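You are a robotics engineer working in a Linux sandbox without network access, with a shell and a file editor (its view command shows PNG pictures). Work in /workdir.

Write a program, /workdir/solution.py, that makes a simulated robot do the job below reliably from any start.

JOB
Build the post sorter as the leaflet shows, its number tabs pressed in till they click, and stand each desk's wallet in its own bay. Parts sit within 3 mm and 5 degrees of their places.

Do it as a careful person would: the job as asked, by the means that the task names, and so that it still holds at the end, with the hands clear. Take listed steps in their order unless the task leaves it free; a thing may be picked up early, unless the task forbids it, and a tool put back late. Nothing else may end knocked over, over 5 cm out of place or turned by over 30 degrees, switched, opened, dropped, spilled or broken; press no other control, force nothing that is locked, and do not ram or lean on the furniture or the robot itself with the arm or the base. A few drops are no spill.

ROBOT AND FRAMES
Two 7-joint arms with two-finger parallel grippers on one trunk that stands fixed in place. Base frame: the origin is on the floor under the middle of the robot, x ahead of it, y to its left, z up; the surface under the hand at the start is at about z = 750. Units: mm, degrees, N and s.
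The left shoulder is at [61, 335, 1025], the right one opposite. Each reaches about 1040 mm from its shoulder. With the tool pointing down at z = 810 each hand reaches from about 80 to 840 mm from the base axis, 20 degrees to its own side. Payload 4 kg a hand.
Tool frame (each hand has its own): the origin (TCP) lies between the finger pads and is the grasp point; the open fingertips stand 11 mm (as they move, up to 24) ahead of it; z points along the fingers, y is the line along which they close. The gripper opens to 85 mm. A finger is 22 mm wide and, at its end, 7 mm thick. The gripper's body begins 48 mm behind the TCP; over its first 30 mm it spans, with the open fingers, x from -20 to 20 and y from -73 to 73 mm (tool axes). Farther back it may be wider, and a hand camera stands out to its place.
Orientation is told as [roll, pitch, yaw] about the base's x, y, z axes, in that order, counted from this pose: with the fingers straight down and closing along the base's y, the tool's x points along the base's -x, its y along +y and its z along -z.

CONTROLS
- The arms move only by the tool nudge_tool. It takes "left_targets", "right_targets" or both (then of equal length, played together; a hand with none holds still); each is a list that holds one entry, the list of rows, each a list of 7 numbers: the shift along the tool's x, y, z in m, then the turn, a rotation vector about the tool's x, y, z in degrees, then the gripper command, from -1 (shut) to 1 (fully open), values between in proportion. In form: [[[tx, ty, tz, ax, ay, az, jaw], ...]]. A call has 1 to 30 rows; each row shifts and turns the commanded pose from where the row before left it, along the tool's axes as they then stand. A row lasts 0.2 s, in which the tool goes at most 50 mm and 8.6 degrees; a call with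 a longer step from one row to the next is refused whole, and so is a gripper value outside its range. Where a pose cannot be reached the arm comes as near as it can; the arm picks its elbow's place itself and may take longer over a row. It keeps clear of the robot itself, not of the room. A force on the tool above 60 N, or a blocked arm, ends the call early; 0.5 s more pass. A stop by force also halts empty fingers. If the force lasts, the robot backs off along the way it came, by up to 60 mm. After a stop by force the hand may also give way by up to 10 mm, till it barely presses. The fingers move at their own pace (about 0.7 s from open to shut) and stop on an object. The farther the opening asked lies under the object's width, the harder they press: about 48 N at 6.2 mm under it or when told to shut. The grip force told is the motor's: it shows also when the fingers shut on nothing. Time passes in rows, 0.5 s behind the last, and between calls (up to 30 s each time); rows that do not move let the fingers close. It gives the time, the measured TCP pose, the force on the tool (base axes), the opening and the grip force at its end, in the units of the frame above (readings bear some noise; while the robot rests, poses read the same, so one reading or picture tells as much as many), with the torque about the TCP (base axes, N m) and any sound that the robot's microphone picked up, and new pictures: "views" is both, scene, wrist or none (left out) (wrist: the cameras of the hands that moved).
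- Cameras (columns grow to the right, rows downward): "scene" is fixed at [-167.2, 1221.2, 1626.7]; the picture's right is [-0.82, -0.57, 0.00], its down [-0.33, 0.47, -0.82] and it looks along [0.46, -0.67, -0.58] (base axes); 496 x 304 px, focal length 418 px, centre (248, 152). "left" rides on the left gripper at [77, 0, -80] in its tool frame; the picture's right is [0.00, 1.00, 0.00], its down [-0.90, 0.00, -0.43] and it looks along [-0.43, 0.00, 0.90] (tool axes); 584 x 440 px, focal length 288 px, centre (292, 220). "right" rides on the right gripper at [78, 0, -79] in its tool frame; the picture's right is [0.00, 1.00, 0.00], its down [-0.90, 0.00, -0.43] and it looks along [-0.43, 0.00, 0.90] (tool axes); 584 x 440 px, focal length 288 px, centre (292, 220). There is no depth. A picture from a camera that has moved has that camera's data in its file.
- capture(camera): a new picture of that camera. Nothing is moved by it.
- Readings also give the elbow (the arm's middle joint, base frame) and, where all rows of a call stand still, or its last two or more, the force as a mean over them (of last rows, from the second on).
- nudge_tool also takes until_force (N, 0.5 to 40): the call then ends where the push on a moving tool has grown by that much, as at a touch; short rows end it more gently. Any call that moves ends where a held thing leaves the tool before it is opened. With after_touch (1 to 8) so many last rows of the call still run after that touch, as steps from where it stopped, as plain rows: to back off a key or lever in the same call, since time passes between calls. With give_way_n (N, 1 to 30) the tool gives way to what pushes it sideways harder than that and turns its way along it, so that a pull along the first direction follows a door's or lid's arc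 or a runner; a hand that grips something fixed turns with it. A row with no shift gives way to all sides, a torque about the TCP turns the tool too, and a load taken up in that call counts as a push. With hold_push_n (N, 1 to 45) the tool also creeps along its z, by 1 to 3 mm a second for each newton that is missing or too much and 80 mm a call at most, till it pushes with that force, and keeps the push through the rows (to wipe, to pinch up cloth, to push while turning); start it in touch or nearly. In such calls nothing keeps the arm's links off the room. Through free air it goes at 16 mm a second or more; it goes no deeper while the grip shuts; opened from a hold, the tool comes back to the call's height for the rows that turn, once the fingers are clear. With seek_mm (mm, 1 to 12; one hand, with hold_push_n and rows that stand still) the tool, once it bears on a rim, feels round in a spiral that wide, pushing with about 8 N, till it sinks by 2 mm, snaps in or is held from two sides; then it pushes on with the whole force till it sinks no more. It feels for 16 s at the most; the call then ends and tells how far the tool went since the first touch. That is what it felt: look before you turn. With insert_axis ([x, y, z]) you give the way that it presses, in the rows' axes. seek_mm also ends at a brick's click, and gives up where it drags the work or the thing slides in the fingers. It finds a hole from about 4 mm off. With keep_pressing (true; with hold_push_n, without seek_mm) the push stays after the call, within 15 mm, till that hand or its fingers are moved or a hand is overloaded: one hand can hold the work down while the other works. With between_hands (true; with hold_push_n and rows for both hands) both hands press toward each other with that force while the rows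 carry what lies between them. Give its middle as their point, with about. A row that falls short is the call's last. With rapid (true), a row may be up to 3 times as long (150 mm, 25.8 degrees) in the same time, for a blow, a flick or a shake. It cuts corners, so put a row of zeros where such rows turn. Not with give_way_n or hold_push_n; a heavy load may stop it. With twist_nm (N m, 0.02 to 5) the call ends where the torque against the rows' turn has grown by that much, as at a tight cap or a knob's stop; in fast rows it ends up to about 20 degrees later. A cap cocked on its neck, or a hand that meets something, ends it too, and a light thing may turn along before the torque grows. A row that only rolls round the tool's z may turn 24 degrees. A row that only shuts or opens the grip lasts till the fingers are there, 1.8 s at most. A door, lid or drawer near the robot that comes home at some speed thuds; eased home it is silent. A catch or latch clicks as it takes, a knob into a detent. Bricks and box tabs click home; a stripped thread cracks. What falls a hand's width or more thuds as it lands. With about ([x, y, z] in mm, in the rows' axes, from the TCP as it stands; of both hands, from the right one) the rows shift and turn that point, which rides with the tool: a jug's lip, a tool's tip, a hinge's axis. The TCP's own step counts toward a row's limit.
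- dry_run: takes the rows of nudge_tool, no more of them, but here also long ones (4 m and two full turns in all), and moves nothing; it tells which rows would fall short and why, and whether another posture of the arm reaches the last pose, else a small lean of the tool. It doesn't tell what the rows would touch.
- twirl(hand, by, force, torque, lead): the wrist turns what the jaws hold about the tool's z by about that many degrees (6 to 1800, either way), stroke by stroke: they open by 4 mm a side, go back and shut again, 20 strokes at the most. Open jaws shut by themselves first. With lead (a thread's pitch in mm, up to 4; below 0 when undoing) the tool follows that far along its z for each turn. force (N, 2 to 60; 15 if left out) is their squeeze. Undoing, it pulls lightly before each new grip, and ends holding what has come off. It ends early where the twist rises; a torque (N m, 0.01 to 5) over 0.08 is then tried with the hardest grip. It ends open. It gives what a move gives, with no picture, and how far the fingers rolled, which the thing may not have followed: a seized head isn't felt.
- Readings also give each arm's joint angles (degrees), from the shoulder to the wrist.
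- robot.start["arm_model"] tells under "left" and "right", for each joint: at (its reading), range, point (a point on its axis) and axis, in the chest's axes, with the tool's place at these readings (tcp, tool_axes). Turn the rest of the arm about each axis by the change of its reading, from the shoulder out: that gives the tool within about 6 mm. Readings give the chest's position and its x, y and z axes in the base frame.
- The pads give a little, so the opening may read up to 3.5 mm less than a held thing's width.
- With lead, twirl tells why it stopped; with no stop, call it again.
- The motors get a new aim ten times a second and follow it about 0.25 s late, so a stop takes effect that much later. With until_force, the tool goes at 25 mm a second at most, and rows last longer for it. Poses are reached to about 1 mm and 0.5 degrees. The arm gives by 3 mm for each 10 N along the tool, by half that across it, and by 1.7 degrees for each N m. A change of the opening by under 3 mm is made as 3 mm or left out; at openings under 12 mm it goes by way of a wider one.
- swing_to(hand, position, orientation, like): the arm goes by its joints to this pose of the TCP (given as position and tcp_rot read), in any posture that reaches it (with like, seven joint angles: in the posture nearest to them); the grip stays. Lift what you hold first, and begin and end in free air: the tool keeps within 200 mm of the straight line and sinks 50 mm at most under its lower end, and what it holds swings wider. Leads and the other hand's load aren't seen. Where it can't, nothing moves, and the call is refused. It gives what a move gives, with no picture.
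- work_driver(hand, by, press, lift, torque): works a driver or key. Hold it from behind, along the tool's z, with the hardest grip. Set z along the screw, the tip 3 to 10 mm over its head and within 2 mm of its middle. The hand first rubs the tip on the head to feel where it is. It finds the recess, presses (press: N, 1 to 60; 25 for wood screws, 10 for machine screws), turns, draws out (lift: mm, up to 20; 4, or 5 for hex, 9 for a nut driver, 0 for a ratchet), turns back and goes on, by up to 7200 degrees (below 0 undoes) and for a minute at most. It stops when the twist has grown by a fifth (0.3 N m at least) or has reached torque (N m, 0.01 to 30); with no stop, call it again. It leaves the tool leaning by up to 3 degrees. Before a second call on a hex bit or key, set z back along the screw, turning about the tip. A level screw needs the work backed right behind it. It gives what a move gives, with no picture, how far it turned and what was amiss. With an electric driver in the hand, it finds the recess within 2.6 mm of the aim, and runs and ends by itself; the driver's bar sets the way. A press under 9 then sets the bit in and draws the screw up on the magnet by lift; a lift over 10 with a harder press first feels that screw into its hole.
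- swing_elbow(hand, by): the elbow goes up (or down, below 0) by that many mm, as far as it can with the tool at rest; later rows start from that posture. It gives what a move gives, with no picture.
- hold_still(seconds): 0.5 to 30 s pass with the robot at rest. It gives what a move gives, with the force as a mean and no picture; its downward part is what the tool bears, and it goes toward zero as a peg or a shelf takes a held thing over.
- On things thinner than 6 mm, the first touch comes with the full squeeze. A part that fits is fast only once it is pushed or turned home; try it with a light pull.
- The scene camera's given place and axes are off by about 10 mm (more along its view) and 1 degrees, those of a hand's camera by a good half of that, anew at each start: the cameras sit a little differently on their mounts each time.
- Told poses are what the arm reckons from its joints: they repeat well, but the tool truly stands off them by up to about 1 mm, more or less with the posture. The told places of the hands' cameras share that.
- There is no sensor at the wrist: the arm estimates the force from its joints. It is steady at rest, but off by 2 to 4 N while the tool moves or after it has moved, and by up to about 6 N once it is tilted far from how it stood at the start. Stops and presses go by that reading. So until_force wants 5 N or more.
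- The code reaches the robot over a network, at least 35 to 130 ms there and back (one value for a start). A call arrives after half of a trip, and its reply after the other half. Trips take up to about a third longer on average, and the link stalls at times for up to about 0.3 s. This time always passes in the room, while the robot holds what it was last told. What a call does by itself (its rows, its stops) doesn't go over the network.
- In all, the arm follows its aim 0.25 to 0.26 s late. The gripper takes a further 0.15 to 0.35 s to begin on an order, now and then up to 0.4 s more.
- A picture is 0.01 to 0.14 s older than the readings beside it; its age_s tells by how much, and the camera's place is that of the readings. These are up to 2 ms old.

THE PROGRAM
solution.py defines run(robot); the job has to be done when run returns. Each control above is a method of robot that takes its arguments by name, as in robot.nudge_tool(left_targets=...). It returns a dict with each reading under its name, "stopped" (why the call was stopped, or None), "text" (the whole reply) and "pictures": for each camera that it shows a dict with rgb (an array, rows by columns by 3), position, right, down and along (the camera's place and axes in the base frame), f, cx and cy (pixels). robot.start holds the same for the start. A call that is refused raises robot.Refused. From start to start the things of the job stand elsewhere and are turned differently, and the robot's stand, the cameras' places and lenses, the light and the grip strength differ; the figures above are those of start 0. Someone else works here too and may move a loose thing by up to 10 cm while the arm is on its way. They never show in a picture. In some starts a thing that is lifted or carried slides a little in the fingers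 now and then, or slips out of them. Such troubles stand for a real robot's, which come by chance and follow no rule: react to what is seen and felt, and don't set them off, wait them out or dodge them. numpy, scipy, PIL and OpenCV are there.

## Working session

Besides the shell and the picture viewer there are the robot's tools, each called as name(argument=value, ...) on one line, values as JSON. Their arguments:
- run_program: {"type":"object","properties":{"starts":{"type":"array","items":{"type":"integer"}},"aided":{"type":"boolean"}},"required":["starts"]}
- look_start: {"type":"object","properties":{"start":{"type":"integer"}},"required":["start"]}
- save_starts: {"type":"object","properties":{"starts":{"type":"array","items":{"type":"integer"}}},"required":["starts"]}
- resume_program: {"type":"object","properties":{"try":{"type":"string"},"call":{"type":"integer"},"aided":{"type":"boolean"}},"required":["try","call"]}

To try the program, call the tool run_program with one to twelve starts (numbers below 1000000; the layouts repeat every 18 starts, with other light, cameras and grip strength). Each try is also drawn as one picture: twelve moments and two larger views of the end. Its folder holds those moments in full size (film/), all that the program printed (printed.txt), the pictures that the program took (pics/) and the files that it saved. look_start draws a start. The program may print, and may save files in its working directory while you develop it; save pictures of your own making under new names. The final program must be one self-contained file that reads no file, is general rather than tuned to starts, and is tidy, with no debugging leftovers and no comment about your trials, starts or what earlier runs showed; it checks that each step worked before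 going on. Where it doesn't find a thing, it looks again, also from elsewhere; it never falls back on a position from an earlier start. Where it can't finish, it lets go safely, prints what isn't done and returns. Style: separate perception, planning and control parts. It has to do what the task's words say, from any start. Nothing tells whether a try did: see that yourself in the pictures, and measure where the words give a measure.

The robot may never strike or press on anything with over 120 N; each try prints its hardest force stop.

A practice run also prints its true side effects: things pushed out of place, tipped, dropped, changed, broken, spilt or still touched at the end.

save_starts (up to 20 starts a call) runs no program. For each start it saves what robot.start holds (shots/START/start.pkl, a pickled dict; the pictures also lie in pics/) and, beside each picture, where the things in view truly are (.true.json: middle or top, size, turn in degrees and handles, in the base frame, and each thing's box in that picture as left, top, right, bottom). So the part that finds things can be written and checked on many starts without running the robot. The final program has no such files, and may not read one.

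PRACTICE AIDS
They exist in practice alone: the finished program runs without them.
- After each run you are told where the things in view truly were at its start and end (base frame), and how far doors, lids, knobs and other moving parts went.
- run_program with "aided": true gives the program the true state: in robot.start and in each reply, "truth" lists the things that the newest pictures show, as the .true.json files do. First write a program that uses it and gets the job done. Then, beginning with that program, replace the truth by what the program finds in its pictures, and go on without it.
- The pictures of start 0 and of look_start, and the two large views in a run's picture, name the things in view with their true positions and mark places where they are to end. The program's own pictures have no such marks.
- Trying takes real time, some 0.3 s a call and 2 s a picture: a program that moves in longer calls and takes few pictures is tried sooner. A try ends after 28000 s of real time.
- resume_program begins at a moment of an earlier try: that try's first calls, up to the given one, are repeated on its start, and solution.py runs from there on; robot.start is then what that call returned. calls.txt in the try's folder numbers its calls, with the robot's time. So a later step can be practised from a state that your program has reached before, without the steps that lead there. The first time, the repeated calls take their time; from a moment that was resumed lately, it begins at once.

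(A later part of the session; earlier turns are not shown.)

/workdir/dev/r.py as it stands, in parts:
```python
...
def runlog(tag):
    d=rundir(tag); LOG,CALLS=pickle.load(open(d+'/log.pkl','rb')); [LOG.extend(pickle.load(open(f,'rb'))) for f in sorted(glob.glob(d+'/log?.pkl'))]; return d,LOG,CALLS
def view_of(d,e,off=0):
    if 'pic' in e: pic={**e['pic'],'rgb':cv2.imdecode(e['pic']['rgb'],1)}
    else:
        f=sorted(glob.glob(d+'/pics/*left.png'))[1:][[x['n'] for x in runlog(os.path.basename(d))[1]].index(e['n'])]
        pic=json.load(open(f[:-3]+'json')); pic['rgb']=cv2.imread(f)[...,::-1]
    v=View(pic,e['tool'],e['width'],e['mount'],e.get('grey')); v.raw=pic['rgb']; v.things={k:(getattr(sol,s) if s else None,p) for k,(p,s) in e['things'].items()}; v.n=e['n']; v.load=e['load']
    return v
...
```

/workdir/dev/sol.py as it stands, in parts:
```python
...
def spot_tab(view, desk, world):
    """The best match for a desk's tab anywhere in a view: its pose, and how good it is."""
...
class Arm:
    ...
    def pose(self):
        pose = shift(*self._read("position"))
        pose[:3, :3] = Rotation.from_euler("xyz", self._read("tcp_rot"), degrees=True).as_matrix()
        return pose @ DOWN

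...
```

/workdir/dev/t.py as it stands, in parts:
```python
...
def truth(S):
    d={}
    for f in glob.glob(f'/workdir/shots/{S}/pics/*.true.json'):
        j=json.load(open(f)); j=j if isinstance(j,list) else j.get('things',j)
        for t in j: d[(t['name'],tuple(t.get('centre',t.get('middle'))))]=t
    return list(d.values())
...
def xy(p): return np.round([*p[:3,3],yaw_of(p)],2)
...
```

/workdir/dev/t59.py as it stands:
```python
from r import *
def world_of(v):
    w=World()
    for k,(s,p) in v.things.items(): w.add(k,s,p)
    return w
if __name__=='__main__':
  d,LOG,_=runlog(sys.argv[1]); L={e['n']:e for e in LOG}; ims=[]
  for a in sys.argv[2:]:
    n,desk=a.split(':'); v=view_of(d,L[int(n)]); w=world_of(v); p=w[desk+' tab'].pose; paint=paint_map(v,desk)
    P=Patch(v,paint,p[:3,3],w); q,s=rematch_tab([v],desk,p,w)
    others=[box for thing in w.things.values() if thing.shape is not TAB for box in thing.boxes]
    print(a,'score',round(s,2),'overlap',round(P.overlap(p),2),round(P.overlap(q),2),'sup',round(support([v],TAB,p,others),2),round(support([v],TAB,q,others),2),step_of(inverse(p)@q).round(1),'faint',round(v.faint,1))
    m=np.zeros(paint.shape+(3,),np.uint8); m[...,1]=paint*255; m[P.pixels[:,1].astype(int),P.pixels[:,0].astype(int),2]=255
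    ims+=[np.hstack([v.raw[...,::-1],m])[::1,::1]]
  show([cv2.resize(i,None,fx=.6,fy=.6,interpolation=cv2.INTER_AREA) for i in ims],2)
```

run_program(starts=[38,39,48,49,50,51,52,53,54,55,56,57])

```text
start 38: the program ran to its end; ended at 1211 s after 674 calls; force stops 0; side effects: none; picture: runs/028_start38/film.png
truly, at the start (base frame, mm): sorter base middle [415.0, 464.0, 766.0], turned -87.0 degrees; bay divider middle [383.0, 908.0, 809.0], turned -85.0 degrees; end wall middle [385.0, 875.0, 809.0], turned -85.0 degrees; bay divider middle [388.0, 842.0, 809.0], turned -85.0 degrees; bay divider middle [391.0, 809.0, 809.0], turned -85.0 degrees; end wall middle [393.0, 776.0, 809.0], turned -85.0 degrees; bay divider middle [396.0, 743.0, 809.0], turned -85.0 degrees; bay divider middle [399.0, 710.0, 809.0], turned -85.0 degrees; comb rail middle [224.0, 741.0, 763.0], turned 94.0 degrees; red post wallet middle [519.0, 150.0, 811.0], turned -79.0 degrees; orange post wallet middle [534.0, 76.0, 811.0], turned -79.0 degrees; yellow post wallet middle [497.0, 262.0, 811.0], turned -79.0 degrees; green post wallet middle [526.0, 113.0, 811.0], turned -79.0 degrees; blue post wallet middle [504.0, 225.0, 811.0], turned -79.0 degrees; purple post wallet middle [512.0, 188.0, 811.0], turned -79.0 degrees; red number tab middle [493.0, -2.0, 757.0], turned -146.0 degrees
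truly, at the end (base frame, mm): sorter base middle [415.0, 463.0, 766.0], turned -87.0 degrees; bay divider middle [432.0, 548.0, 811.0], turned -87.0 degrees; end wall middle [430.0, 590.0, 811.0], turned -87.0 degrees; bay divider middle [434.0, 506.0, 811.0], turned -87.0 degrees; bay divider middle [436.0, 464.0, 811.0], turned -87.0 degrees; end wall middle [442.0, 338.0, 811.0], turned -87.0 degrees; bay divider middle [438.0, 422.0, 811.0], turned -87.0 degrees; bay divider middle [440.0, 380.0, 811.0], turned -87.0 degrees; comb rail middle [519.0, 469.0, 862.0], turned 93.0 degrees; red post wallet middle [417.0, 568.0, 827.0], turned -87.0 degrees; orange post wallet middle [419.0, 526.0, 827.0], turned -87.0 degrees; yellow post wallet middle [421.0, 484.0, 827.0], turned -87.0 degrees; green post wallet middle [423.0, 442.0, 827.0], turned -87.0 degrees; blue post wallet middle [425.0, 401.0, 827.0], turned -87.0 degrees; purple post wallet middle [427.0, 359.0, 827.0], turned -87.0 degrees; red number tab middle [302.0, 563.0, 777.0], turned 93.0 degrees
red wallet: the red wallet is not where it was
The sorter is built and filled.
real 2171 calls 674 {'nudge_tool': 1798, 'swing_to': 54, 'capture': 77}

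start 39: the program ran to its end; ended at 1295 s after 736 calls; force stops 0; side effects: none; picture: runs/028_start39/film.png
truly, at the start (base frame, mm): sorter base middle [531.0, 320.0, 766.0], turned -84.0 degrees; bay divider middle [529.0, 761.0, 809.0], turned -67.0 degrees; end wall middle [542.0, 730.0, 809.0], turned -67.0 degrees; bay divider middle [555.0, 700.0, 809.0], turned -67.0 degrees; bay divider middle [568.0, 670.0, 809.0], turned -67.0 degrees; end wall middle [581.0, 639.0, 809.0], turned -67.0 degrees; bay divider middle [594.0, 609.0, 809.0], turned -67.0 degrees; bay divider middle [607.0, 579.0, 809.0], turned -67.0 degrees; comb rail middle [393.0, 644.0, 763.0], turned 91.0 degrees; red post wallet middle [622.0, 22.0, 811.0], turned -91.0 degrees; orange post wallet middle [620.0, -54.0, 811.0], turned -91.0 degrees; yellow post wallet middle [624.0, 136.0, 811.0], turned -91.0 degrees; green post wallet middle [621.0, -16.0, 811.0], turned -91.0 degrees; blue post wallet middle [623.0, 98.0, 811.0], turned -91.0 degrees; purple post wallet middle [622.0, 60.0, 811.0], turned -91.0 degrees; red number tab middle [328.0, 167.0, 757.0], turned 128.0 degrees
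truly, at the end (base frame, mm): sorter base middle [531.0, 320.0, 766.0], turned -84.0 degrees; bay divider middle [556.0, 280.0, 811.0], turned -84.0 degrees; end wall middle [565.0, 197.0, 811.0], turned -84.0 degrees; bay divider middle [552.0, 322.0, 811.0], turned -84.0 degrees; bay divider middle [543.0, 405.0, 811.0], turned -84.0 degrees; end wall middle [538.0, 447.0, 811.0], turned -84.0 degrees; bay divider middle [547.0, 364.0, 811.0], turned -84.0 degrees; bay divider middle [561.0, 238.0, 811.0], turned -84.0 degrees; comb rail middle [634.0, 331.0, 862.0], turned 96.0 degrees; red post wallet middle [527.0, 424.0, 827.0], turned -84.0 degrees; orange post wallet middle [532.0, 383.0, 827.0], turned -84.0 degrees; yellow post wallet middle [536.0, 341.0, 827.0], turned -84.0 degrees; green post wallet middle [539.0, 300.0, 827.0], turned -84.0 degrees; blue post wallet middle [545.0, 258.0, 827.0], turned -84.0 degrees; purple post wallet middle [549.0, 216.0, 827.0], turned -84.0 degrees; red number tab middle [413.0, 413.0, 777.0], turned 96.0 degrees
orange tab: there is no way to take the orange tab
orange tab: there is no way to take the orange tab
orange tab: there is no way to take the orange tab
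green tab: the green tab slipped out of the fingers
orange wallet: the orange wallet is not seen in its place
The sorter is built and filled.
real 2306 calls 736 {'swing_to': 71, 'nudge_tool': 1880, 'capture': 83}

start 48: the program ran to its end; ended at 1117 s after 639 calls; force stops 0; side effects: none; picture: runs/028_start48/film.png
truly, at the start (base frame, mm): sorter base middle [554.0, 271.0, 766.0], turned -94.0 degrees; bay divider middle [618.0, 707.0, 809.0], turned -109.0 degrees; end wall middle [608.0, 676.0, 809.0], turned -109.0 degrees; bay divider middle [597.0, 644.0, 809.0], turned -109.0 degrees; bay divider middle [586.0, 613.0, 809.0], turned -109.0 degrees; end wall middle [576.0, 582.0, 809.0], turned -109.0 degrees; bay divider middle [565.0, 551.0, 809.0], turned -109.0 degrees; bay divider middle [555.0, 519.0, 809.0], turned -109.0 degrees; comb rail middle [407.0, 487.0, 763.0], turned 86.0 degrees; red post wallet middle [598.0, -77.0, 811.0], turned -81.0 degrees; orange post wallet middle [609.0, -152.0, 811.0], turned -81.0 degrees; yellow post wallet middle [580.0, 36.0, 811.0], turned -81.0 degrees; green post wallet middle [603.0, -115.0, 811.0], turned -81.0 degrees; blue post wallet middle [586.0, -2.0, 811.0], turned -81.0 degrees; purple post wallet middle [592.0, -39.0, 811.0], turned -81.0 degrees; red number tab middle [311.0, -47.0, 757.0], turned 171.0 degrees
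truly, at the end (base frame, mm): sorter base middle [554.0, 271.0, 766.0], turned -93.0 degrees; bay divider middle [580.0, 354.0, 811.0], turned -93.0 degrees; end wall middle [582.0, 396.0, 811.0], turned -93.0 degrees; bay divider middle [577.0, 312.0, 811.0], turned -93.0 degrees; bay divider middle [575.0, 270.0, 811.0], turned -93.0 degrees; end wall middle [567.0, 144.0, 811.0], turned -93.0 degrees; bay divider middle [570.0, 186.0, 811.0], turned -93.0 degrees; bay divider middle [572.0, 228.0, 811.0], turned -93.0 degrees; comb rail middle [657.0, 265.0, 862.0], turned 87.0 degrees; red post wallet middle [566.0, 376.0, 827.0], turned -93.0 degrees; orange post wallet middle [565.0, 334.0, 827.0], turned -93.0 degrees; yellow post wallet middle [562.0, 292.0, 827.0], turned -93.0 degrees; green post wallet middle [560.0, 250.0, 827.0], turned -94.0 degrees; blue post wallet middle [559.0, 209.0, 827.0], turned -93.0 degrees; purple post wallet middle [554.0, 166.0, 827.0], turned -93.0 degrees; red number tab middle [452.0, 383.0, 777.0], turned 87.0 degrees
purple tab: the purple tab is not where it was
The sorter is built and filled.
real 1954 calls 639 {'nudge_tool': 1593, 'swing_to': 53, 'capture': 80}

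start 49: the program ran to its end; ended at 1165 s after 671 calls; force stops 0; side effects: none; picture: runs/028_start49/film.png
truly, at the start (base frame, mm): sorter base middle [460.0, 236.0, 766.0], turned -9.0 degrees; bay divider middle [599.0, 607.0, 809.0], turned -72.0 degrees; end wall middle [609.0, 576.0, 809.0], turned -72.0 degrees; bay divider middle [619.0, 544.0, 809.0], turned -72.0 degrees; bay divider middle [629.0, 513.0, 809.0], turned -72.0 degrees; end wall middle [639.0, 481.0, 809.0], turned -72.0 degrees; bay divider middle [650.0, 450.0, 809.0], turned -72.0 degrees; bay divider middle [660.0, 419.0, 809.0], turned -72.0 degrees; comb rail middle [440.0, 594.0, 763.0], turned 76.0 degrees; red post wallet middle [547.0, -134.0, 811.0], turned -98.0 degrees; orange post wallet middle [537.0, -209.0, 811.0], turned -98.0 degrees; yellow post wallet middle [562.0, -21.0, 811.0], turned -98.0 degrees; green post wallet middle [542.0, -171.0, 811.0], turned -98.0 degrees; blue post wallet middle [557.0, -58.0, 811.0], turned -98.0 degrees; purple post wallet middle [552.0, -96.0, 811.0], turned -98.0 degrees; red number tab middle [351.0, 75.0, 757.0], turned -92.0 degrees
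truly, at the end (base frame, mm): sorter base middle [460.0, 236.0, 766.0], turned -9.0 degrees; bay divider middle [380.0, 270.0, 811.0], turned -9.0 degrees; end wall middle [339.0, 276.0, 811.0], turned -9.0 degrees; bay divider middle [422.0, 263.0, 811.0], turned -9.0 degrees; bay divider middle [463.0, 256.0, 811.0], turned -9.0 degrees; end wall middle [588.0, 237.0, 811.0], turned -9.0 degrees; bay divider middle [505.0, 250.0, 811.0], turned -9.0 degrees; bay divider middle [546.0, 244.0, 811.0], turned -9.0 degrees; comb rail middle [476.0, 338.0, 862.0], turned -9.0 degrees; red post wallet middle [358.0, 258.0, 827.0], turned -9.0 degrees; orange post wallet middle [399.0, 253.0, 827.0], turned -9.0 degrees; yellow post wallet middle [442.0, 246.0, 827.0], turned -9.0 degrees; green post wallet middle [482.0, 239.0, 827.0], turned -9.0 degrees; blue post wallet middle [524.0, 233.0, 827.0], turned -9.0 degrees; purple post wallet middle [566.0, 226.0, 827.0], turned -9.0 degrees; red number tab middle [339.0, 146.0, 777.0], turned 171.0 degrees
The sorter is built and filled.
real 2164 calls 671 {'swing_to': 40, 'nudge_tool': 1829, 'capture': 66}

start 50: the program ran to its end; ended at 1232 s after 718 calls; force stops 0; side effects: none; picture: runs/028_start50/film.png
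truly, at the start (base frame, mm): sorter base middle [596.0, 281.0, 766.0], turned 79.0 degrees; bay divider middle [656.0, 673.0, 809.0], turned -97.0 degrees; end wall middle [652.0, 640.0, 809.0], turned -97.0 degrees; bay divider middle [648.0, 608.0, 809.0], turned -97.0 degrees; bay divider middle [644.0, 575.0, 809.0], turned -97.0 degrees; end wall middle [639.0, 542.0, 809.0], turned -97.0 degrees; bay divider middle [635.0, 510.0, 809.0], turned -97.0 degrees; bay divider middle [631.0, 477.0, 809.0], turned -97.0 degrees; comb rail middle [442.0, 637.0, 763.0], turned 92.0 degrees; red post wallet middle [595.0, -36.0, 811.0], turned -88.0 degrees; orange post wallet middle [597.0, -112.0, 811.0], turned -88.0 degrees; yellow post wallet middle [592.0, 77.0, 811.0], turned -88.0 degrees; green post wallet middle [596.0, -74.0, 811.0], turned -88.0 degrees; blue post wallet middle [593.0, 40.0, 811.0], turned -88.0 degrees; purple post wallet middle [594.0, 2.0, 811.0], turned -88.0 degrees; red number tab middle [343.0, 47.0, 757.0], turned 122.0 degrees
truly, at the end (base frame, mm): sorter base middle [596.0, 280.0, 766.0], turned 78.0 degrees; bay divider middle [558.0, 202.0, 811.0], turned 78.0 degrees; end wall middle [550.0, 161.0, 811.0], turned 78.0 degrees; bay divider middle [567.0, 243.0, 811.0], turned 78.0 degrees; bay divider middle [584.0, 326.0, 811.0], turned 78.0 degrees; end wall middle [601.0, 408.0, 811.0], turned 78.0 degrees; bay divider middle [575.0, 285.0, 811.0], turned 78.0 degrees; bay divider middle [593.0, 367.0, 811.0], turned 78.0 degrees; comb rail middle [494.0, 301.0, 862.0], turned 78.0 degrees; red post wallet middle [569.0, 178.0, 827.0], turned -102.0 degrees; orange post wallet middle [577.0, 219.0, 827.0], turned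 -102.0 degrees; yellow post wallet middle [585.0, 260.0, 827.0], turned -101.0 degrees; green post wallet middle [594.0, 301.0, 827.0], turned -102.0 degrees; blue post wallet middle [601.0, 343.0, 827.0], turned -101.0 degrees; purple post wallet middle [609.0, 384.0, 827.0], turned -101.0 degrees; red number tab middle [680.0, 156.0, 777.0], turned 78.0 degrees
purple tab: the purple tab is not where it was
The sorter is built and filled.
real 2248 calls 718 {'nudge_tool': 1902, 'swing_to': 66, 'capture': 72}

start 51: the program ran to its end; ended at 1178 s after 672 calls; force stops 0; side effects: none; picture: runs/028_start51/film.png
truly, at the start (base frame, mm): sorter base middle [472.0, 252.0, 766.0], turned -95.0 degrees; bay divider middle [550.0, 666.0, 809.0], turned -117.0 degrees; end wall middle [535.0, 637.0, 809.0], turned -117.0 degrees; bay divider middle [520.0, 608.0, 809.0], turned -117.0 degrees; bay divider middle [504.0, 578.0, 809.0], turned -117.0 degrees; end wall middle [489.0, 549.0, 809.0], turned -117.0 degrees; bay divider middle [474.0, 520.0, 809.0], turned -117.0 degrees; bay divider middle [459.0, 490.0, 809.0], turned -117.0 degrees; comb rail middle [300.0, 689.0, 763.0], turned 104.0 degrees; red post wallet middle [540.0, -74.0, 811.0], turned -83.0 degrees; orange post wallet middle [549.0, -149.0, 811.0], turned -83.0 degrees; yellow post wallet middle [527.0, 39.0, 811.0], turned -83.0 degrees; green post wallet middle [544.0, -112.0, 811.0], turned -83.0 degrees; blue post wallet middle [531.0, 2.0, 811.0], turned -83.0 degrees; purple post wallet middle [535.0, -36.0, 811.0], turned -83.0 degrees; red number tab middle [325.0, -224.0, 757.0], turned 26.0 degrees
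truly, at the end (base frame, mm): sorter base middle [473.0, 252.0, 766.0], turned -95.0 degrees; bay divider middle [500.0, 335.0, 811.0], turned -95.0 degrees; end wall middle [503.0, 376.0, 811.0], turned -95.0 degrees; bay divider middle [490.0, 209.0, 811.0], turned -95.0 degrees; bay divider middle [497.0, 293.0, 811.0], turned -95.0 degrees; end wall middle [483.0, 125.0, 811.0], turned -95.0 degrees; bay divider middle [493.0, 251.0, 811.0], turned -95.0 degrees; bay divider middle [487.0, 167.0, 811.0], turned -95.0 degrees; comb rail middle [576.0, 244.0, 862.0], turned 85.0 degrees; red post wallet middle [489.0, 356.0, 827.0], turned -95.0 degrees; orange post wallet middle [484.0, 315.0, 827.0], turned -94.0 degrees; yellow post wallet middle [480.0, 273.0, 827.0], turned -94.0 degrees; green post wallet middle [478.0, 231.0, 827.0], turned -94.0 degrees; blue post wallet middle [474.0, 190.0, 827.0], turned -94.0 degrees; purple post wallet middle [472.0, 147.0, 827.0], turned -95.0 degrees; red number tab middle [373.0, 366.0, 777.0], turned 85.0 degrees
yellow tab: the yellow tab is not where it was
The sorter is built and filled.
real 2070 calls 672 {'nudge_tool': 1702, 'swing_to': 54, 'capture': 73}

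start 52: the program ran to its end; ended at 1214 s after 719 calls; force stops 0; side effects: none; picture: runs/028_start52/film.png
truly, at the start (base frame, mm): sorter base middle [578.0, 288.0, 766.0], turned -175.0 degrees; bay divider middle [616.0, 683.0, 809.0], turned -87.0 degrees; end wall middle [618.0, 650.0, 809.0], turned -87.0 degrees; bay divider middle [619.0, 617.0, 809.0], turned -87.0 degrees; bay divider middle [621.0, 584.0, 809.0], turned -87.0 degrees; end wall middle [623.0, 551.0, 809.0], turned -87.0 degrees; bay divider middle [624.0, 518.0, 809.0], turned -87.0 degrees; bay divider middle [626.0, 485.0, 809.0], turned -87.0 degrees; comb rail middle [487.0, 634.0, 763.0], turned -85.0 degrees; red post wallet middle [693.0, -60.0, 811.0], turned -94.0 degrees; orange post wallet middle [688.0, -135.0, 811.0], turned -94.0 degrees; yellow post wallet middle [701.0, 54.0, 811.0], turned -94.0 degrees; green post wallet middle [690.0, -98.0, 811.0], turned -94.0 degrees; blue post wallet middle [698.0, 16.0, 811.0], turned -94.0 degrees; purple post wallet middle [696.0, -22.0, 811.0], turned -94.0 degrees; red number tab middle [348.0, 187.0, 757.0], turned 132.0 degrees
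truly, at the end (base frame, mm): sorter base middle [578.0, 288.0, 766.0], turned -175.0 degrees; bay divider middle [664.0, 275.0, 811.0], turned -175.0 degrees; end wall middle [706.0, 279.0, 811.0], turned -175.0 degrees; bay divider middle [622.0, 272.0, 811.0], turned -175.0 degrees; bay divider middle [580.0, 268.0, 811.0], turned -175.0 degrees; end wall middle [455.0, 257.0, 811.0], turned -175.0 degrees; bay divider middle [538.0, 264.0, 811.0], turned -175.0 degrees; bay divider middle [496.0, 260.0, 811.0], turned -175.0 degrees; comb rail middle [588.0, 186.0, 862.0], turned -175.0 degrees; red post wallet middle [683.0, 293.0, 827.0], turned -175.0 degrees; orange post wallet middle [642.0, 287.0, 827.0], turned -175.0 degrees; yellow post wallet middle [601.0, 283.0, 827.0], turned -175.0 degrees; green post wallet middle [558.0, 280.0, 827.0], turned -175.0 degrees; blue post wallet middle [516.0, 276.0, 827.0], turned -175.0 degrees; purple post wallet middle [475.0, 273.0, 827.0], turned -175.0 degrees; red number tab middle [673.0, 405.0, 777.0], turned 5.0 degrees
rail: the rail slipped out of the fingers
red tab: the red tab slipped out of the fingers
The sorter is built and filled.
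real 2156 calls 719 {'swing_to': 19, 'nudge_tool': 1821, 'capture': 82}

start 53: the program ran to its end; ended at 1074 s after 629 calls; force stops 0; side effects: none; picture: runs/028_start53/film.png
truly, at the start (base frame, mm): sorter base middle [580.0, 255.0, 766.0], turned 11.0 degrees; bay divider middle [574.0, 669.0, 809.0], turned -72.0 degrees; end wall middle [584.0, 638.0, 809.0], turned -72.0 degrees; bay divider middle [595.0, 606.0, 809.0], turned -72.0 degrees; bay divider middle [605.0, 575.0, 809.0], turned -72.0 degrees; end wall middle [615.0, 544.0, 809.0], turned -72.0 degrees; bay divider middle [625.0, 512.0, 809.0], turned -72.0 degrees; bay divider middle [636.0, 481.0, 809.0], turned -72.0 degrees; comb rail middle [405.0, 541.0, 763.0], turned 84.0 degrees; red post wallet middle [672.0, -58.0, 811.0], turned -99.0 degrees; orange post wallet middle [661.0, -133.0, 811.0], turned -99.0 degrees; yellow post wallet middle [690.0, 55.0, 811.0], turned -99.0 degrees; green post wallet middle [667.0, -95.0, 811.0], turned -99.0 degrees; blue post wallet middle [684.0, 17.0, 811.0], turned -99.0 degrees; purple post wallet middle [678.0, -20.0, 811.0], turned -99.0 degrees; red number tab middle [366.0, -100.0, 757.0], turned -117.0 degrees
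truly, at the end (base frame, mm): sorter base middle [580.0, 255.0, 766.0], turned 11.0 degrees; bay divider middle [576.0, 275.0, 811.0], turned 11.0 degrees; end wall middle [453.0, 251.0, 811.0], turned 11.0 degrees; bay divider middle [617.0, 283.0, 811.0], turned 11.0 degrees; bay divider middle [494.0, 259.0, 811.0], turned 11.0 degrees; end wall middle [700.0, 300.0, 811.0], turned 11.0 degrees; bay divider middle [535.0, 267.0, 811.0], turned 11.0 degrees; bay divider middle [658.0, 292.0, 811.0], turned 11.0 degrees; comb rail middle [560.0, 356.0, 862.0], turned 11.0 degrees; red post wallet middle [477.0, 239.0, 827.0], turned -169.0 degrees; orange post wallet middle [518.0, 247.0, 827.0], turned -168.0 degrees; yellow post wallet middle [558.0, 257.0, 827.0], turned -169.0 degrees; green post wallet middle [600.0, 264.0, 827.0], turned -169.0 degrees; blue post wallet middle [641.0, 273.0, 827.0], turned -168.0 degrees; purple post wallet middle [682.0, 280.0, 827.0], turned -168.0 degrees; red number tab middle [498.0, 129.0, 777.0], turned 11.0 degrees
divider 1: the divider 1 is not where it was
divider 2: the divider 2 is not where it was
divider 4: the divider 4 is not where it was
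divider 5: the divider 5 is not where it was
The sorter is built and filled.
real 1888 calls 629 {'swing_to': 21, 'nudge_tool': 1551, 'capture': 85}

start 54: the program ran to its end; ended at 1231 s after 696 calls; force stops 0; side effects: none; picture: runs/028_start54/film.png
truly, at the start (base frame, mm): sorter base middle [463.0, 272.0, 766.0], turned -96.0 degrees; bay divider middle [543.0, 659.0, 809.0], turned -109.0 degrees; end wall middle [532.0, 628.0, 809.0], turned -109.0 degrees; bay divider middle [521.0, 597.0, 809.0], turned -109.0 degrees; bay divider middle [510.0, 566.0, 809.0], turned -109.0 degrees; end wall middle [500.0, 534.0, 809.0], turned -109.0 degrees; bay divider middle [489.0, 503.0, 809.0], turned -109.0 degrees; bay divider middle [478.0, 472.0, 809.0], turned -109.0 degrees; comb rail middle [305.0, 543.0, 763.0], turned -91.0 degrees; red post wallet middle [518.0, -39.0, 811.0], turned -93.0 degrees; orange post wallet middle [514.0, -115.0, 811.0], turned -93.0 degrees; yellow post wallet middle [525.0, 75.0, 811.0], turned -93.0 degrees; green post wallet middle [516.0, -77.0, 811.0], turned -93.0 degrees; blue post wallet middle [522.0, 37.0, 811.0], turned -93.0 degrees; purple post wallet middle [520.0, -1.0, 811.0], turned -93.0 degrees; red number tab middle [435.0, -204.0, 757.0], turned -156.0 degrees
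truly, at the end (base frame, mm): sorter base middle [463.0, 272.0, 766.0], turned -96.0 degrees; bay divider middle [493.0, 353.0, 811.0], turned -96.0 degrees; end wall middle [497.0, 395.0, 811.0], turned -96.0 degrees; bay divider middle [484.0, 270.0, 811.0], turned -96.0 degrees; bay divider middle [488.0, 311.0, 811.0], turned -96.0 degrees; end wall middle [471.0, 144.0, 811.0], turned -96.0 degrees; bay divider middle [479.0, 228.0, 811.0], turned -96.0 degrees; bay divider middle [475.0, 186.0, 811.0], turned -96.0 degrees; comb rail middle [566.0, 260.0, 862.0], turned -96.0 degrees; red post wallet middle [480.0, 375.0, 827.0], turned -96.0 degrees; orange post wallet middle [476.0, 334.0, 827.0], turned -96.0 degrees; yellow post wallet middle [472.0, 292.0, 827.0], turned -96.0 degrees; green post wallet middle [468.0, 249.0, 827.0], turned -96.0 degrees; blue post wallet middle [463.0, 209.0, 827.0], turned -96.0 degrees; purple post wallet middle [459.0, 167.0, 827.0], turned -96.0 degrees; red number tab middle [367.0, 387.0, 777.0], turned 84.0 degrees
red tab: the fingers met something on their way to the red tab
green tab: the green tab is not where it was
The sorter is built and filled.
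real 2145 calls 696 {'nudge_tool': 1786, 'swing_to': 66, 'capture': 77}

start 55: the program ran to its end; ended at 1217 s after 689 calls; force stops 0; side effects: none; picture: runs/028_start55/film.png
truly, at the start (base frame, mm): sorter base middle [590.0, 360.0, 766.0], turned -86.0 degrees; bay divider middle [590.0, 787.0, 809.0], turned -111.0 degrees; end wall middle [578.0, 757.0, 809.0], turned -111.0 degrees; bay divider middle [566.0, 726.0, 809.0], turned -111.0 degrees; bay divider middle [554.0, 695.0, 809.0], turned -111.0 degrees; end wall middle [542.0, 664.0, 809.0], turned -111.0 degrees; bay divider middle [530.0, 634.0, 809.0], turned -111.0 degrees; bay divider middle [518.0, 603.0, 809.0], turned -111.0 degrees; comb rail middle [351.0, 635.0, 763.0], turned -97.0 degrees; red post wallet middle [611.0, 56.0, 811.0], turned -88.0 degrees; orange post wallet middle [613.0, -20.0, 811.0], turned -88.0 degrees; yellow post wallet middle [608.0, 170.0, 811.0], turned -88.0 degrees; green post wallet middle [612.0, 18.0, 811.0], turned -88.0 degrees; blue post wallet middle [609.0, 132.0, 811.0], turned -88.0 degrees; purple post wallet middle [610.0, 94.0, 811.0], turned -88.0 degrees; red number tab middle [381.0, 16.0, 757.0], turned -95.0 degrees
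truly, at the end (base frame, mm): sorter base middle [590.0, 360.0, 766.0], turned -86.0 degrees; bay divider middle [618.0, 278.0, 811.0], turned -86.0 degrees; end wall middle [602.0, 487.0, 811.0], turned -86.0 degrees; bay divider middle [608.0, 404.0, 811.0], turned -86.0 degrees; bay divider middle [614.0, 320.0, 811.0], turned -86.0 degrees; end wall middle [621.0, 236.0, 811.0], turned -86.0 degrees; bay divider middle [611.0, 362.0, 811.0], turned -86.0 degrees; bay divider middle [605.0, 445.0, 811.0], turned -86.0 degrees; comb rail middle [694.0, 368.0, 862.0], turned -86.0 degrees; red post wallet middle [588.0, 466.0, 827.0], turned -86.0 degrees; orange post wallet middle [594.0, 423.0, 827.0], turned -86.0 degrees; yellow post wallet middle [596.0, 382.0, 827.0], turned -86.0 degrees; green post wallet middle [599.0, 340.0, 827.0], turned -86.0 degrees; blue post wallet middle [603.0, 298.0, 827.0], turned -85.0 degrees; purple post wallet middle [607.0, 256.0, 827.0], turned -86.0 degrees; red number tab middle [475.0, 457.0, 777.0], turned -86.0 degrees
yellow tab: the yellow tab slipped out of the fingers
blue tab: the blue tab slipped out of the fingers
purple tab: the fingers did not shut on the purple tab
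The sorter is built and filled.
real 2091 calls 689 {'swing_to': 39, 'nudge_tool': 1696, 'capture': 80}

start 56: the program ran to its end; ended at 1252 s after 676 calls; force stops 0; side effects: none; picture: runs/028_start56/film.png
truly, at the start (base frame, mm): sorter base middle [415.0, 464.0, 766.0], turned -87.0 degrees; bay divider middle [383.0, 908.0, 809.0], turned -85.0 degrees; end wall middle [385.0, 875.0, 809.0], turned -85.0 degrees; bay divider middle [388.0, 842.0, 809.0], turned -85.0 degrees; bay divider middle [391.0, 809.0, 809.0], turned -85.0 degrees; end wall middle [393.0, 776.0, 809.0], turned -85.0 degrees; bay divider middle [396.0, 743.0, 809.0], turned -85.0 degrees; bay divider middle [399.0, 710.0, 809.0], turned -85.0 degrees; comb rail middle [224.0, 741.0, 763.0], turned 94.0 degrees; red post wallet middle [519.0, 150.0, 811.0], turned -79.0 degrees; orange post wallet middle [534.0, 76.0, 811.0], turned -79.0 degrees; yellow post wallet middle [497.0, 262.0, 811.0], turned -79.0 degrees; green post wallet middle [526.0, 113.0, 811.0], turned -79.0 degrees; blue post wallet middle [504.0, 225.0, 811.0], turned -79.0 degrees; purple post wallet middle [512.0, 188.0, 811.0], turned -79.0 degrees; red number tab middle [493.0, -2.0, 757.0], turned -146.0 degrees
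truly, at the end (base frame, mm): sorter base middle [415.0, 464.0, 766.0], turned -87.0 degrees; bay divider middle [432.0, 548.0, 811.0], turned -87.0 degrees; end wall middle [430.0, 590.0, 811.0], turned -87.0 degrees; bay divider middle [436.0, 465.0, 811.0], turned -87.0 degrees; bay divider middle [434.0, 506.0, 811.0], turned -87.0 degrees; end wall middle [442.0, 339.0, 811.0], turned -87.0 degrees; bay divider middle [438.0, 423.0, 811.0], turned -87.0 degrees; bay divider middle [440.0, 381.0, 811.0], turned -87.0 degrees; comb rail middle [518.0, 469.0, 862.0], turned 93.0 degrees; red post wallet middle [416.0, 569.0, 827.0], turned -87.0 degrees; orange post wallet middle [418.0, 527.0, 827.0], turned -87.0 degrees; yellow post wallet middle [420.0, 486.0, 827.0], turned 93.0 degrees; green post wallet middle [424.0, 444.0, 827.0], turned 93.0 degrees; blue post wallet middle [425.0, 402.0, 827.0], turned 93.0 degrees; purple post wallet middle [428.0, 360.0, 827.0], turned -87.0 degrees; red number tab middle [303.0, 563.0, 777.0], turned 93.0 degrees
blue tab: the blue tab is not where it was
blue wallet: the blue wallet slipped out of the fingers
The sorter is built and filled.
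real 2256 calls 676 {'nudge_tool': 1798, 'swing_to': 53, 'capture': 88}

start 57: the program ran to its end; ended at 1296 s after 751 calls; force stops 1, the hardest at 71 N; side effects: none; picture: runs/028_start57/film.png
truly, at the start (base frame, mm): sorter base middle [531.0, 320.0, 766.0], turned -84.0 degrees; bay divider middle [529.0, 760.0, 809.0], turned -67.0 degrees; end wall middle [542.0, 730.0, 809.0], turned -67.0 degrees; bay divider middle [555.0, 700.0, 809.0], turned -67.0 degrees; bay divider middle [568.0, 669.0, 809.0], turned -67.0 degrees; end wall middle [581.0, 639.0, 809.0], turned -67.0 degrees; bay divider middle [594.0, 609.0, 809.0], turned -67.0 degrees; bay divider middle [607.0, 579.0, 809.0], turned -67.0 degrees; comb rail middle [393.0, 644.0, 763.0], turned 91.0 degrees; red post wallet middle [622.0, 22.0, 811.0], turned -91.0 degrees; orange post wallet middle [620.0, -54.0, 811.0], turned -91.0 degrees; yellow post wallet middle [624.0, 136.0, 811.0], turned -91.0 degrees; green post wallet middle [621.0, -16.0, 811.0], turned -91.0 degrees; blue post wallet middle [623.0, 98.0, 811.0], turned -91.0 degrees; purple post wallet middle [622.0, 60.0, 811.0], turned -91.0 degrees; red number tab middle [328.0, 167.0, 757.0], turned 128.0 degrees
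truly, at the end (base frame, mm): sorter base middle [531.0, 320.0, 766.0], turned -84.0 degrees; bay divider middle [543.0, 405.0, 811.0], turned -84.0 degrees; end wall middle [539.0, 447.0, 811.0], turned -84.0 degrees; bay divider middle [548.0, 364.0, 811.0], turned -84.0 degrees; bay divider middle [552.0, 322.0, 811.0], turned -84.0 degrees; end wall middle [565.0, 197.0, 811.0], turned -84.0 degrees; bay divider middle [556.0, 280.0, 811.0], turned -84.0 degrees; bay divider middle [561.0, 238.0, 811.0], turned -84.0 degrees; comb rail middle [634.0, 330.0, 862.0], turned 96.0 degrees; red post wallet middle [527.0, 425.0, 827.0], turned -84.0 degrees; orange post wallet middle [533.0, 383.0, 827.0], turned -84.0 degrees; yellow post wallet middle [537.0, 341.0, 827.0], turned -84.0 degrees; green post wallet middle [540.0, 299.0, 827.0], turned -84.0 degrees; blue post wallet middle [545.0, 258.0, 827.0], turned -84.0 degrees; purple post wallet middle [550.0, 216.0, 827.0], turned -84.0 degrees; red number tab middle [413.0, 413.0, 777.0], turned 96.0 degrees
red tab: the left arm did not get there: stopped in row 1 (left hand): the force on the tool passed its limit at 71 N (the readings are from after the stop); the commanded pose is now the measured one
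orange tab: there is no way to take the orange tab
orange tab: there is no way to take the orange tab
The sorter is built and filled.
real 2295 calls 751 {'nudge_tool': 1879, 'swing_to': 55, 'capture': 89}
```

```bash
cd /workdir; cp -r src src_028; grep -B8 -A8 "did not get there" runs/028_start57/trace.txt | cut -c1-150; grep -c "heard snap" runs/028*/trace.txt | sed 's/runs.028_//; s/.trace.txt//' | tr '\n' ' '
```

```text
== checkpoint s1 call 190 t=336.3
  202 confirm rail True [0.0, -0.5, 0.0, 0.0, 0.0, -0.1] sup 0.96
  204 grasp rail left tilt 0 w 11.9/12.0 cost 2 off [0.8, -0.0, 0.3, 0.0, -0.1, 0.0] t=358
  209 confirm_sorter True [-0.2, -0.7, 0.0, 0.0, 0.0, -0.1]
  211 lower above 0.3 err [0.2, 0.4, 0.3, 0.1, -0.1, 0.1] F [-3.6, 1.5, 9.1] 
  215 confirm_sorter True [0.2, 0.3, 0.0, 0.0, 0.0, 0.0]
  215 confirm rail True [0.0, -0.1, 0.0, 0.0, 0.0, -0.0] sup 0.99
== checkpoint s2 call 214 t=372.9
red tab: the left arm did not get there: stopped in row 1 (left hand): the force on the tool passed its limit at 71 N (the readings are from after the
  233 swing left [0.9, 0.0, 1.3, -0.1, -0.3, 0.2, 0.2]
  239 study 2 views score 0.44
  245 refind_tab red tab at [332.2, 169.0, 757.0] up [0. 1. 0.]
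  249 confirm red tab True [0.4, 0.0, -0.2, 0.0, -0.9, -0.0] sup 0.80
  251 grasp red tab left tilt 35 w 33.9/34.0 cost 8 off [-0.2, 0.0, -0.7, 0.0, -0.0, -0.0] t=436
  256 lower above 0.8 err [-0.3, -0.2, 0.7, 0.2, 0.2, 0.2] F [-0.3, 1.5, -0.6] 
  262 confirm red tab True [-0.6, 0.1, 0.0, 0.0, 0.0, -0.4] sup 0.96
  264 grasp red tab left tilt 0 w 13.9/14.0 cost 0 off [-0.1, 0.0, 0.4, 0.0, -0.0, 0.0] t=459
start38:6 start39:6 start48:6 start49:6 start50:6 start51:6 start52:6 start53:6 start54:6 start55:6 start56:6 start57:6 
```

```bash
cd /workdir/dev; python c.py 028_start57 214 233 | cut -c1-220; cat > t64.py <<'EOF'
from r import *
d,LOG,C=runlog(sys.argv[1])
for n,name,k,r in C:
    if int(sys.argv[2])<=n<=int(sys.argv[3]) and name!='capture': print(n,r['left_joint angles'],r['left_elbow'])
print([e['n'] for e in LOG if int(sys.argv[2])-5<=e['n']<=int(sys.argv[3])+20])
EOF
python t64.py 028_start57 214 228
```

```text
214 l 1 [0. 0. 0.]  [632.1, 349.7, 924.8] [-0.1, 0.0, 96.0] F [0.4, 0.2, 0.7] M [0.11, 0.02, -0.04] w 28.4 0.1  
216 l 1 [0. 0. 0.]  [632.1, 349.7, 924.8] [-0.1, 0.0, 96.0] F [0.5, 0.2, 0.8] M [0.13, 0.03, -0.03] w 46.4 0.0  
217 l 28 [  60.4 -177.1  119.8]  [809.4, 573.8, 874.4] [0.8, 45.5, -106.0] F [-3.1, -0.3, 1.3] M [0.18, -0.43, -0.34] w 46.7 0.2  
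218 l 1 [0. 0. 0.]  [809.2, 573.9, 872.8] [0.6, 45.5, -106.2] F [-3.4, -0.3, 1.5] M [0.23, -0.41, -0.31] w 46.7 0.1  
219 l 2 [-32.2   0.1  32.6]  [808.0, 581.3, 844.5] [3.7, 45.2, -103.9] F [-17.4, 2.2, 21.4] M [-0.59, -1.37, -0.6] w 45.5 0.1  
220 l 1 [0. 0. 0.]  [808.1, 581.3, 844.3] [3.9, 45.2, -103.8] F [-17.1, 2.9, 20.9] M [-0.58, -1.37, -0.6] w 45.5 0.2  
221 l 1 [0. 0. 0.]  [808.1, 581.3, 844.3] [3.9, 45.2, -103.8] F [-17.0, 3.0, 21.0] M [-0.59, -1.37, -0.59] w 45.5 0.1  
222 l 1 [-17.    2.4   7.7]  [808.2, 581.2, 844.7] [3.0, 44.9, -104.6] F [-25.2, 8.3, 39.0] M [-1.31, -2.32, -0.69] w 45.2 0.1  
223 l 1 [0. 0. 0.]  [808.3, 581.2, 844.2] [3.6, 44.8, -104.3] F [-25.1, 8.7, 38.7] M [-1.35, -2.31, -0.7] w 45.2 0.0  
224 l 1 [0. 0. 0.]  [808.3, 581.2, 844.2] [3.6, 44.8, -104.3] F [-25.1, 8.7, 38.6] M [-1.35, -2.31, -0.7] w 45.2 0.0  
225 l 1 [-16.8   2.3   7.8]  [809.4, 580.5, 845.1] [4.9, 44.7, -103.5] F [-9.0, 0.5, 2.4] M [-0.09, -0.46, -0.29] w 46.1 0.1 stopped in row 1 (left hand): the force on the tool passed its limit a 
226 l 16 [  13.3  -31.5 -100.1]  [756.6, 581.9, 938.7] [-0.3, 11.5, 180.0] F [0.6, 2.0, 0.0] M [-0.03, -0.03, -0.21] w 46.4 0.1  
227 l 1 [0. 0. 0.]  [756.8, 581.9, 939.1] [-0.3, 11.5, -180.0] F [0.7, 1.9, -0.3] M [-0.01, -0.01, -0.22] w 46.4 0.0  
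228 l 1 [0. 0. 0.]  [756.8, 581.9, 939.2] [-0.3, 11.5, -180.0] F [0.7, 2.0, -0.4] M [-0.02, -0.02, -0.22] w 46.4 0.1  
229 l 1 [-2.9 -1.7 -2.2]  [754.0, 584.0, 941.6] [0.0, 11.9, -179.9] F [-0.1, 2.2, -0.2] M [-0.01, -0.17, -0.17] w 46.4 0.0  
230 l 1 [0. 0. 0.]  [754.2, 583.3, 940.9] [0.0, 11.9, -179.9] F [-0.2, 2.2, 0.1] M [0.06, -0.17, -0.13] w 46.4 0.1  
232 l 11 [-262.4   99.8 -159.7]  [474.0, 482.4, 1070.5] [-0.3, 0.1, -179.9] F [0.9, 2.6, -0.1] M [-0.16, -0.03, -0.18] w 46.4 0.1  
233 l 1 [0 0 0]  [379.8, 637.6, 1099.4] [-0.1, -0.1, -135.9] F [-0.2, 0.7, 0.5] M [0.0, -0.08, -0.04] w 46.4 0.0  
214 [-15.8, 44.3, -28.1, 68.1, 20.2, 72.2, 72.5] [339.1, 414.9, 1327.9]
216 [-15.8, 44.3, -28.1, 68.1, 20.2, 72.2, 72.5] [339.1, 414.9, 1327.9]
217 [11.0, 71.3, 48.7, 42.7, -3.4, 56.1, -70.8] [454.0, 261.0, 1154.9]
218 [11.0, 71.5, 48.7, 42.5, -3.4, 56.3, -70.8] [455.0, 261.1, 1154.0]
219 [11.2, 72.5, 48.2, 46.7, -4.0, 50.1, -72.7] [457.0, 259.2, 1147.0]
220 [11.2, 72.4, 48.2, 47.1, -4.1, 49.7, -72.7] [456.0, 259.0, 1147.2]
221 [11.2, 72.4, 48.2, 47.1, -4.1, 49.7, -72.7] [456.0, 259.0, 1147.2]
222 [10.7, 72.6, 47.9, 45.8, -4.0, 50.9, -72.1] [456.9, 262.0, 1146.1]
223 [10.8, 72.4, 47.8, 46.4, -4.1, 50.3, -72.1] [457.0, 262.3, 1146.9]
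224 [10.8, 72.4, 47.7, 46.4, -4.1, 50.3, -72.1] [457.0, 262.3, 1146.9]
225 [11.1, 71.7, 47.5, 47.9, -3.9, 48.7, -72.6] [455.0, 260.1, 1152.0]
226 [-21.4, 61.1, 0.9, 26.3, -4.8, 81.8, 22.0] [401.0, 470.0, 1227.9]
227 [-21.4, 61.1, 1.0, 26.3, -4.8, 81.8, 22.0] [401.0, 470.0, 1227.9]
228 [-21.4, 61.1, 1.0, 26.3, -4.8, 81.8, 21.9] [401.0, 470.0, 1227.9]
[209, 215, 231, 236, 239, 242, 245]
```

```bash
cd /workdir/dev; cat > t65.py <<'EOF'
from t59 import *
d,LOG,C=runlog('028_start57'); w=world_of(view_of(d,next(e for e in LOG if e['n']==215))); print(xy(w['red tab'].pose),w['red tab'].pose[2,:3])
for e in LOG[:16]:
    v=view_of(d,e); p,s=spot_tab(v,'red',w); print(e['n'],None if p is None else xy(p),round(s,2))
print(sorted({t['name'] for S in range(18) for t in truth(S)}))
EOF
python t65.py | head -30; python r.py 028_start57 2 1.1 "red tab" 7 37 49 231
```

```text
[812.19 583.55 757.   -16.75] [0. 1. 0.]
5 [332.04 169.38 757.   126.97] 0.88
8 [778.08 588.17 770.5  158.98] 0.74
11 [771.03 733.57 770.5   47.92] 0.65
14 [331.24 169.84 757.   127.7 ] 0.86
17 [331.71 169.33 757.   127.49] 0.9
20 [332.07 169.22 757.   127.54] 0.82
23 None 0.0
26 [332.46 169.64 757.   126.77] 0.93
29 None 0.0
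32 None 0.0
35 [331.2  168.99 757.   125.88] 0.94
38 None 0.0
41 [331.36 169.97 757.   129.02] 0.88
44 [331.94 169.5  757.   127.7 ] 0.87
47 None 0.0
50 [812.05 583.66 757.   -16.23] 0.81
['bay divider', 'blue post wallet', 'comb rail', 'end wall', 'green post wallet', 'orange number tab', 'orange post wallet', 'purple post wallet', 'red number tab', 'red post wallet', 'sorter base', 'yellow post wallet']Traceback (most recent call last):
  File "/workdir/dev/r.py", line 34, in <module>
    n,*c=a.split(':'); ims.append(overlay(view_of(d,L[int(n)]),None if names=='*' else names.split(','),sc,tuple(map(int,c[0].split(','))) if c else None))
                                                    ~^^^^^^^^
KeyError: 7
```

View /workdir/v/a.png

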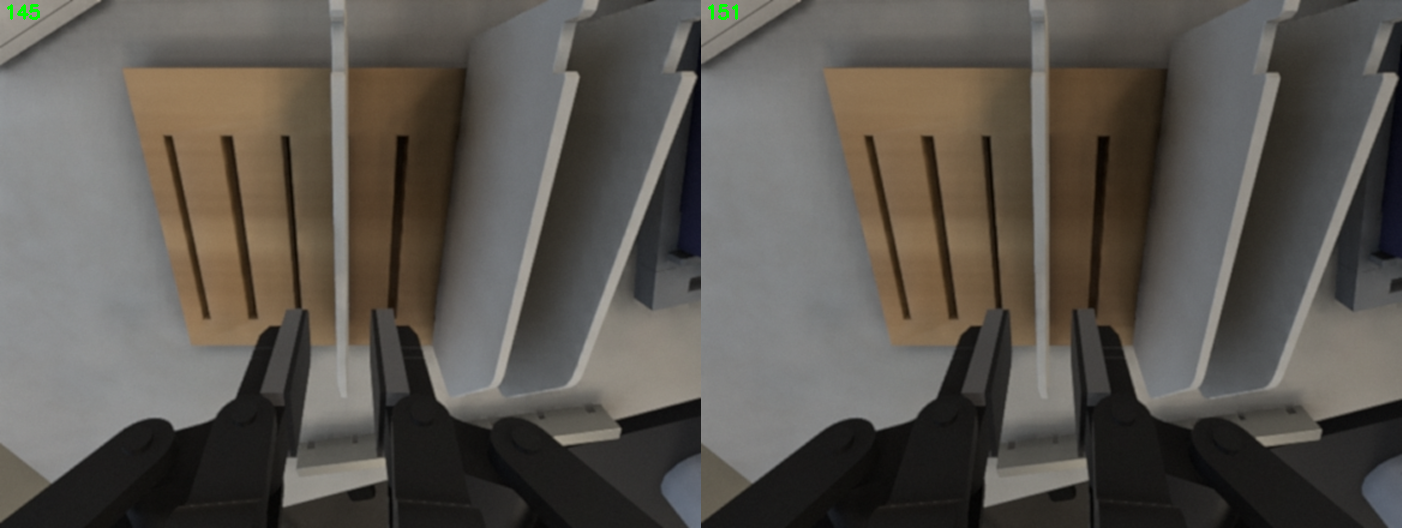

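```bash
cd /workdir/dev; python r.py 028_start57 2 1.1 "red tab" 8 11 50 231
```

```text
(no output)
```

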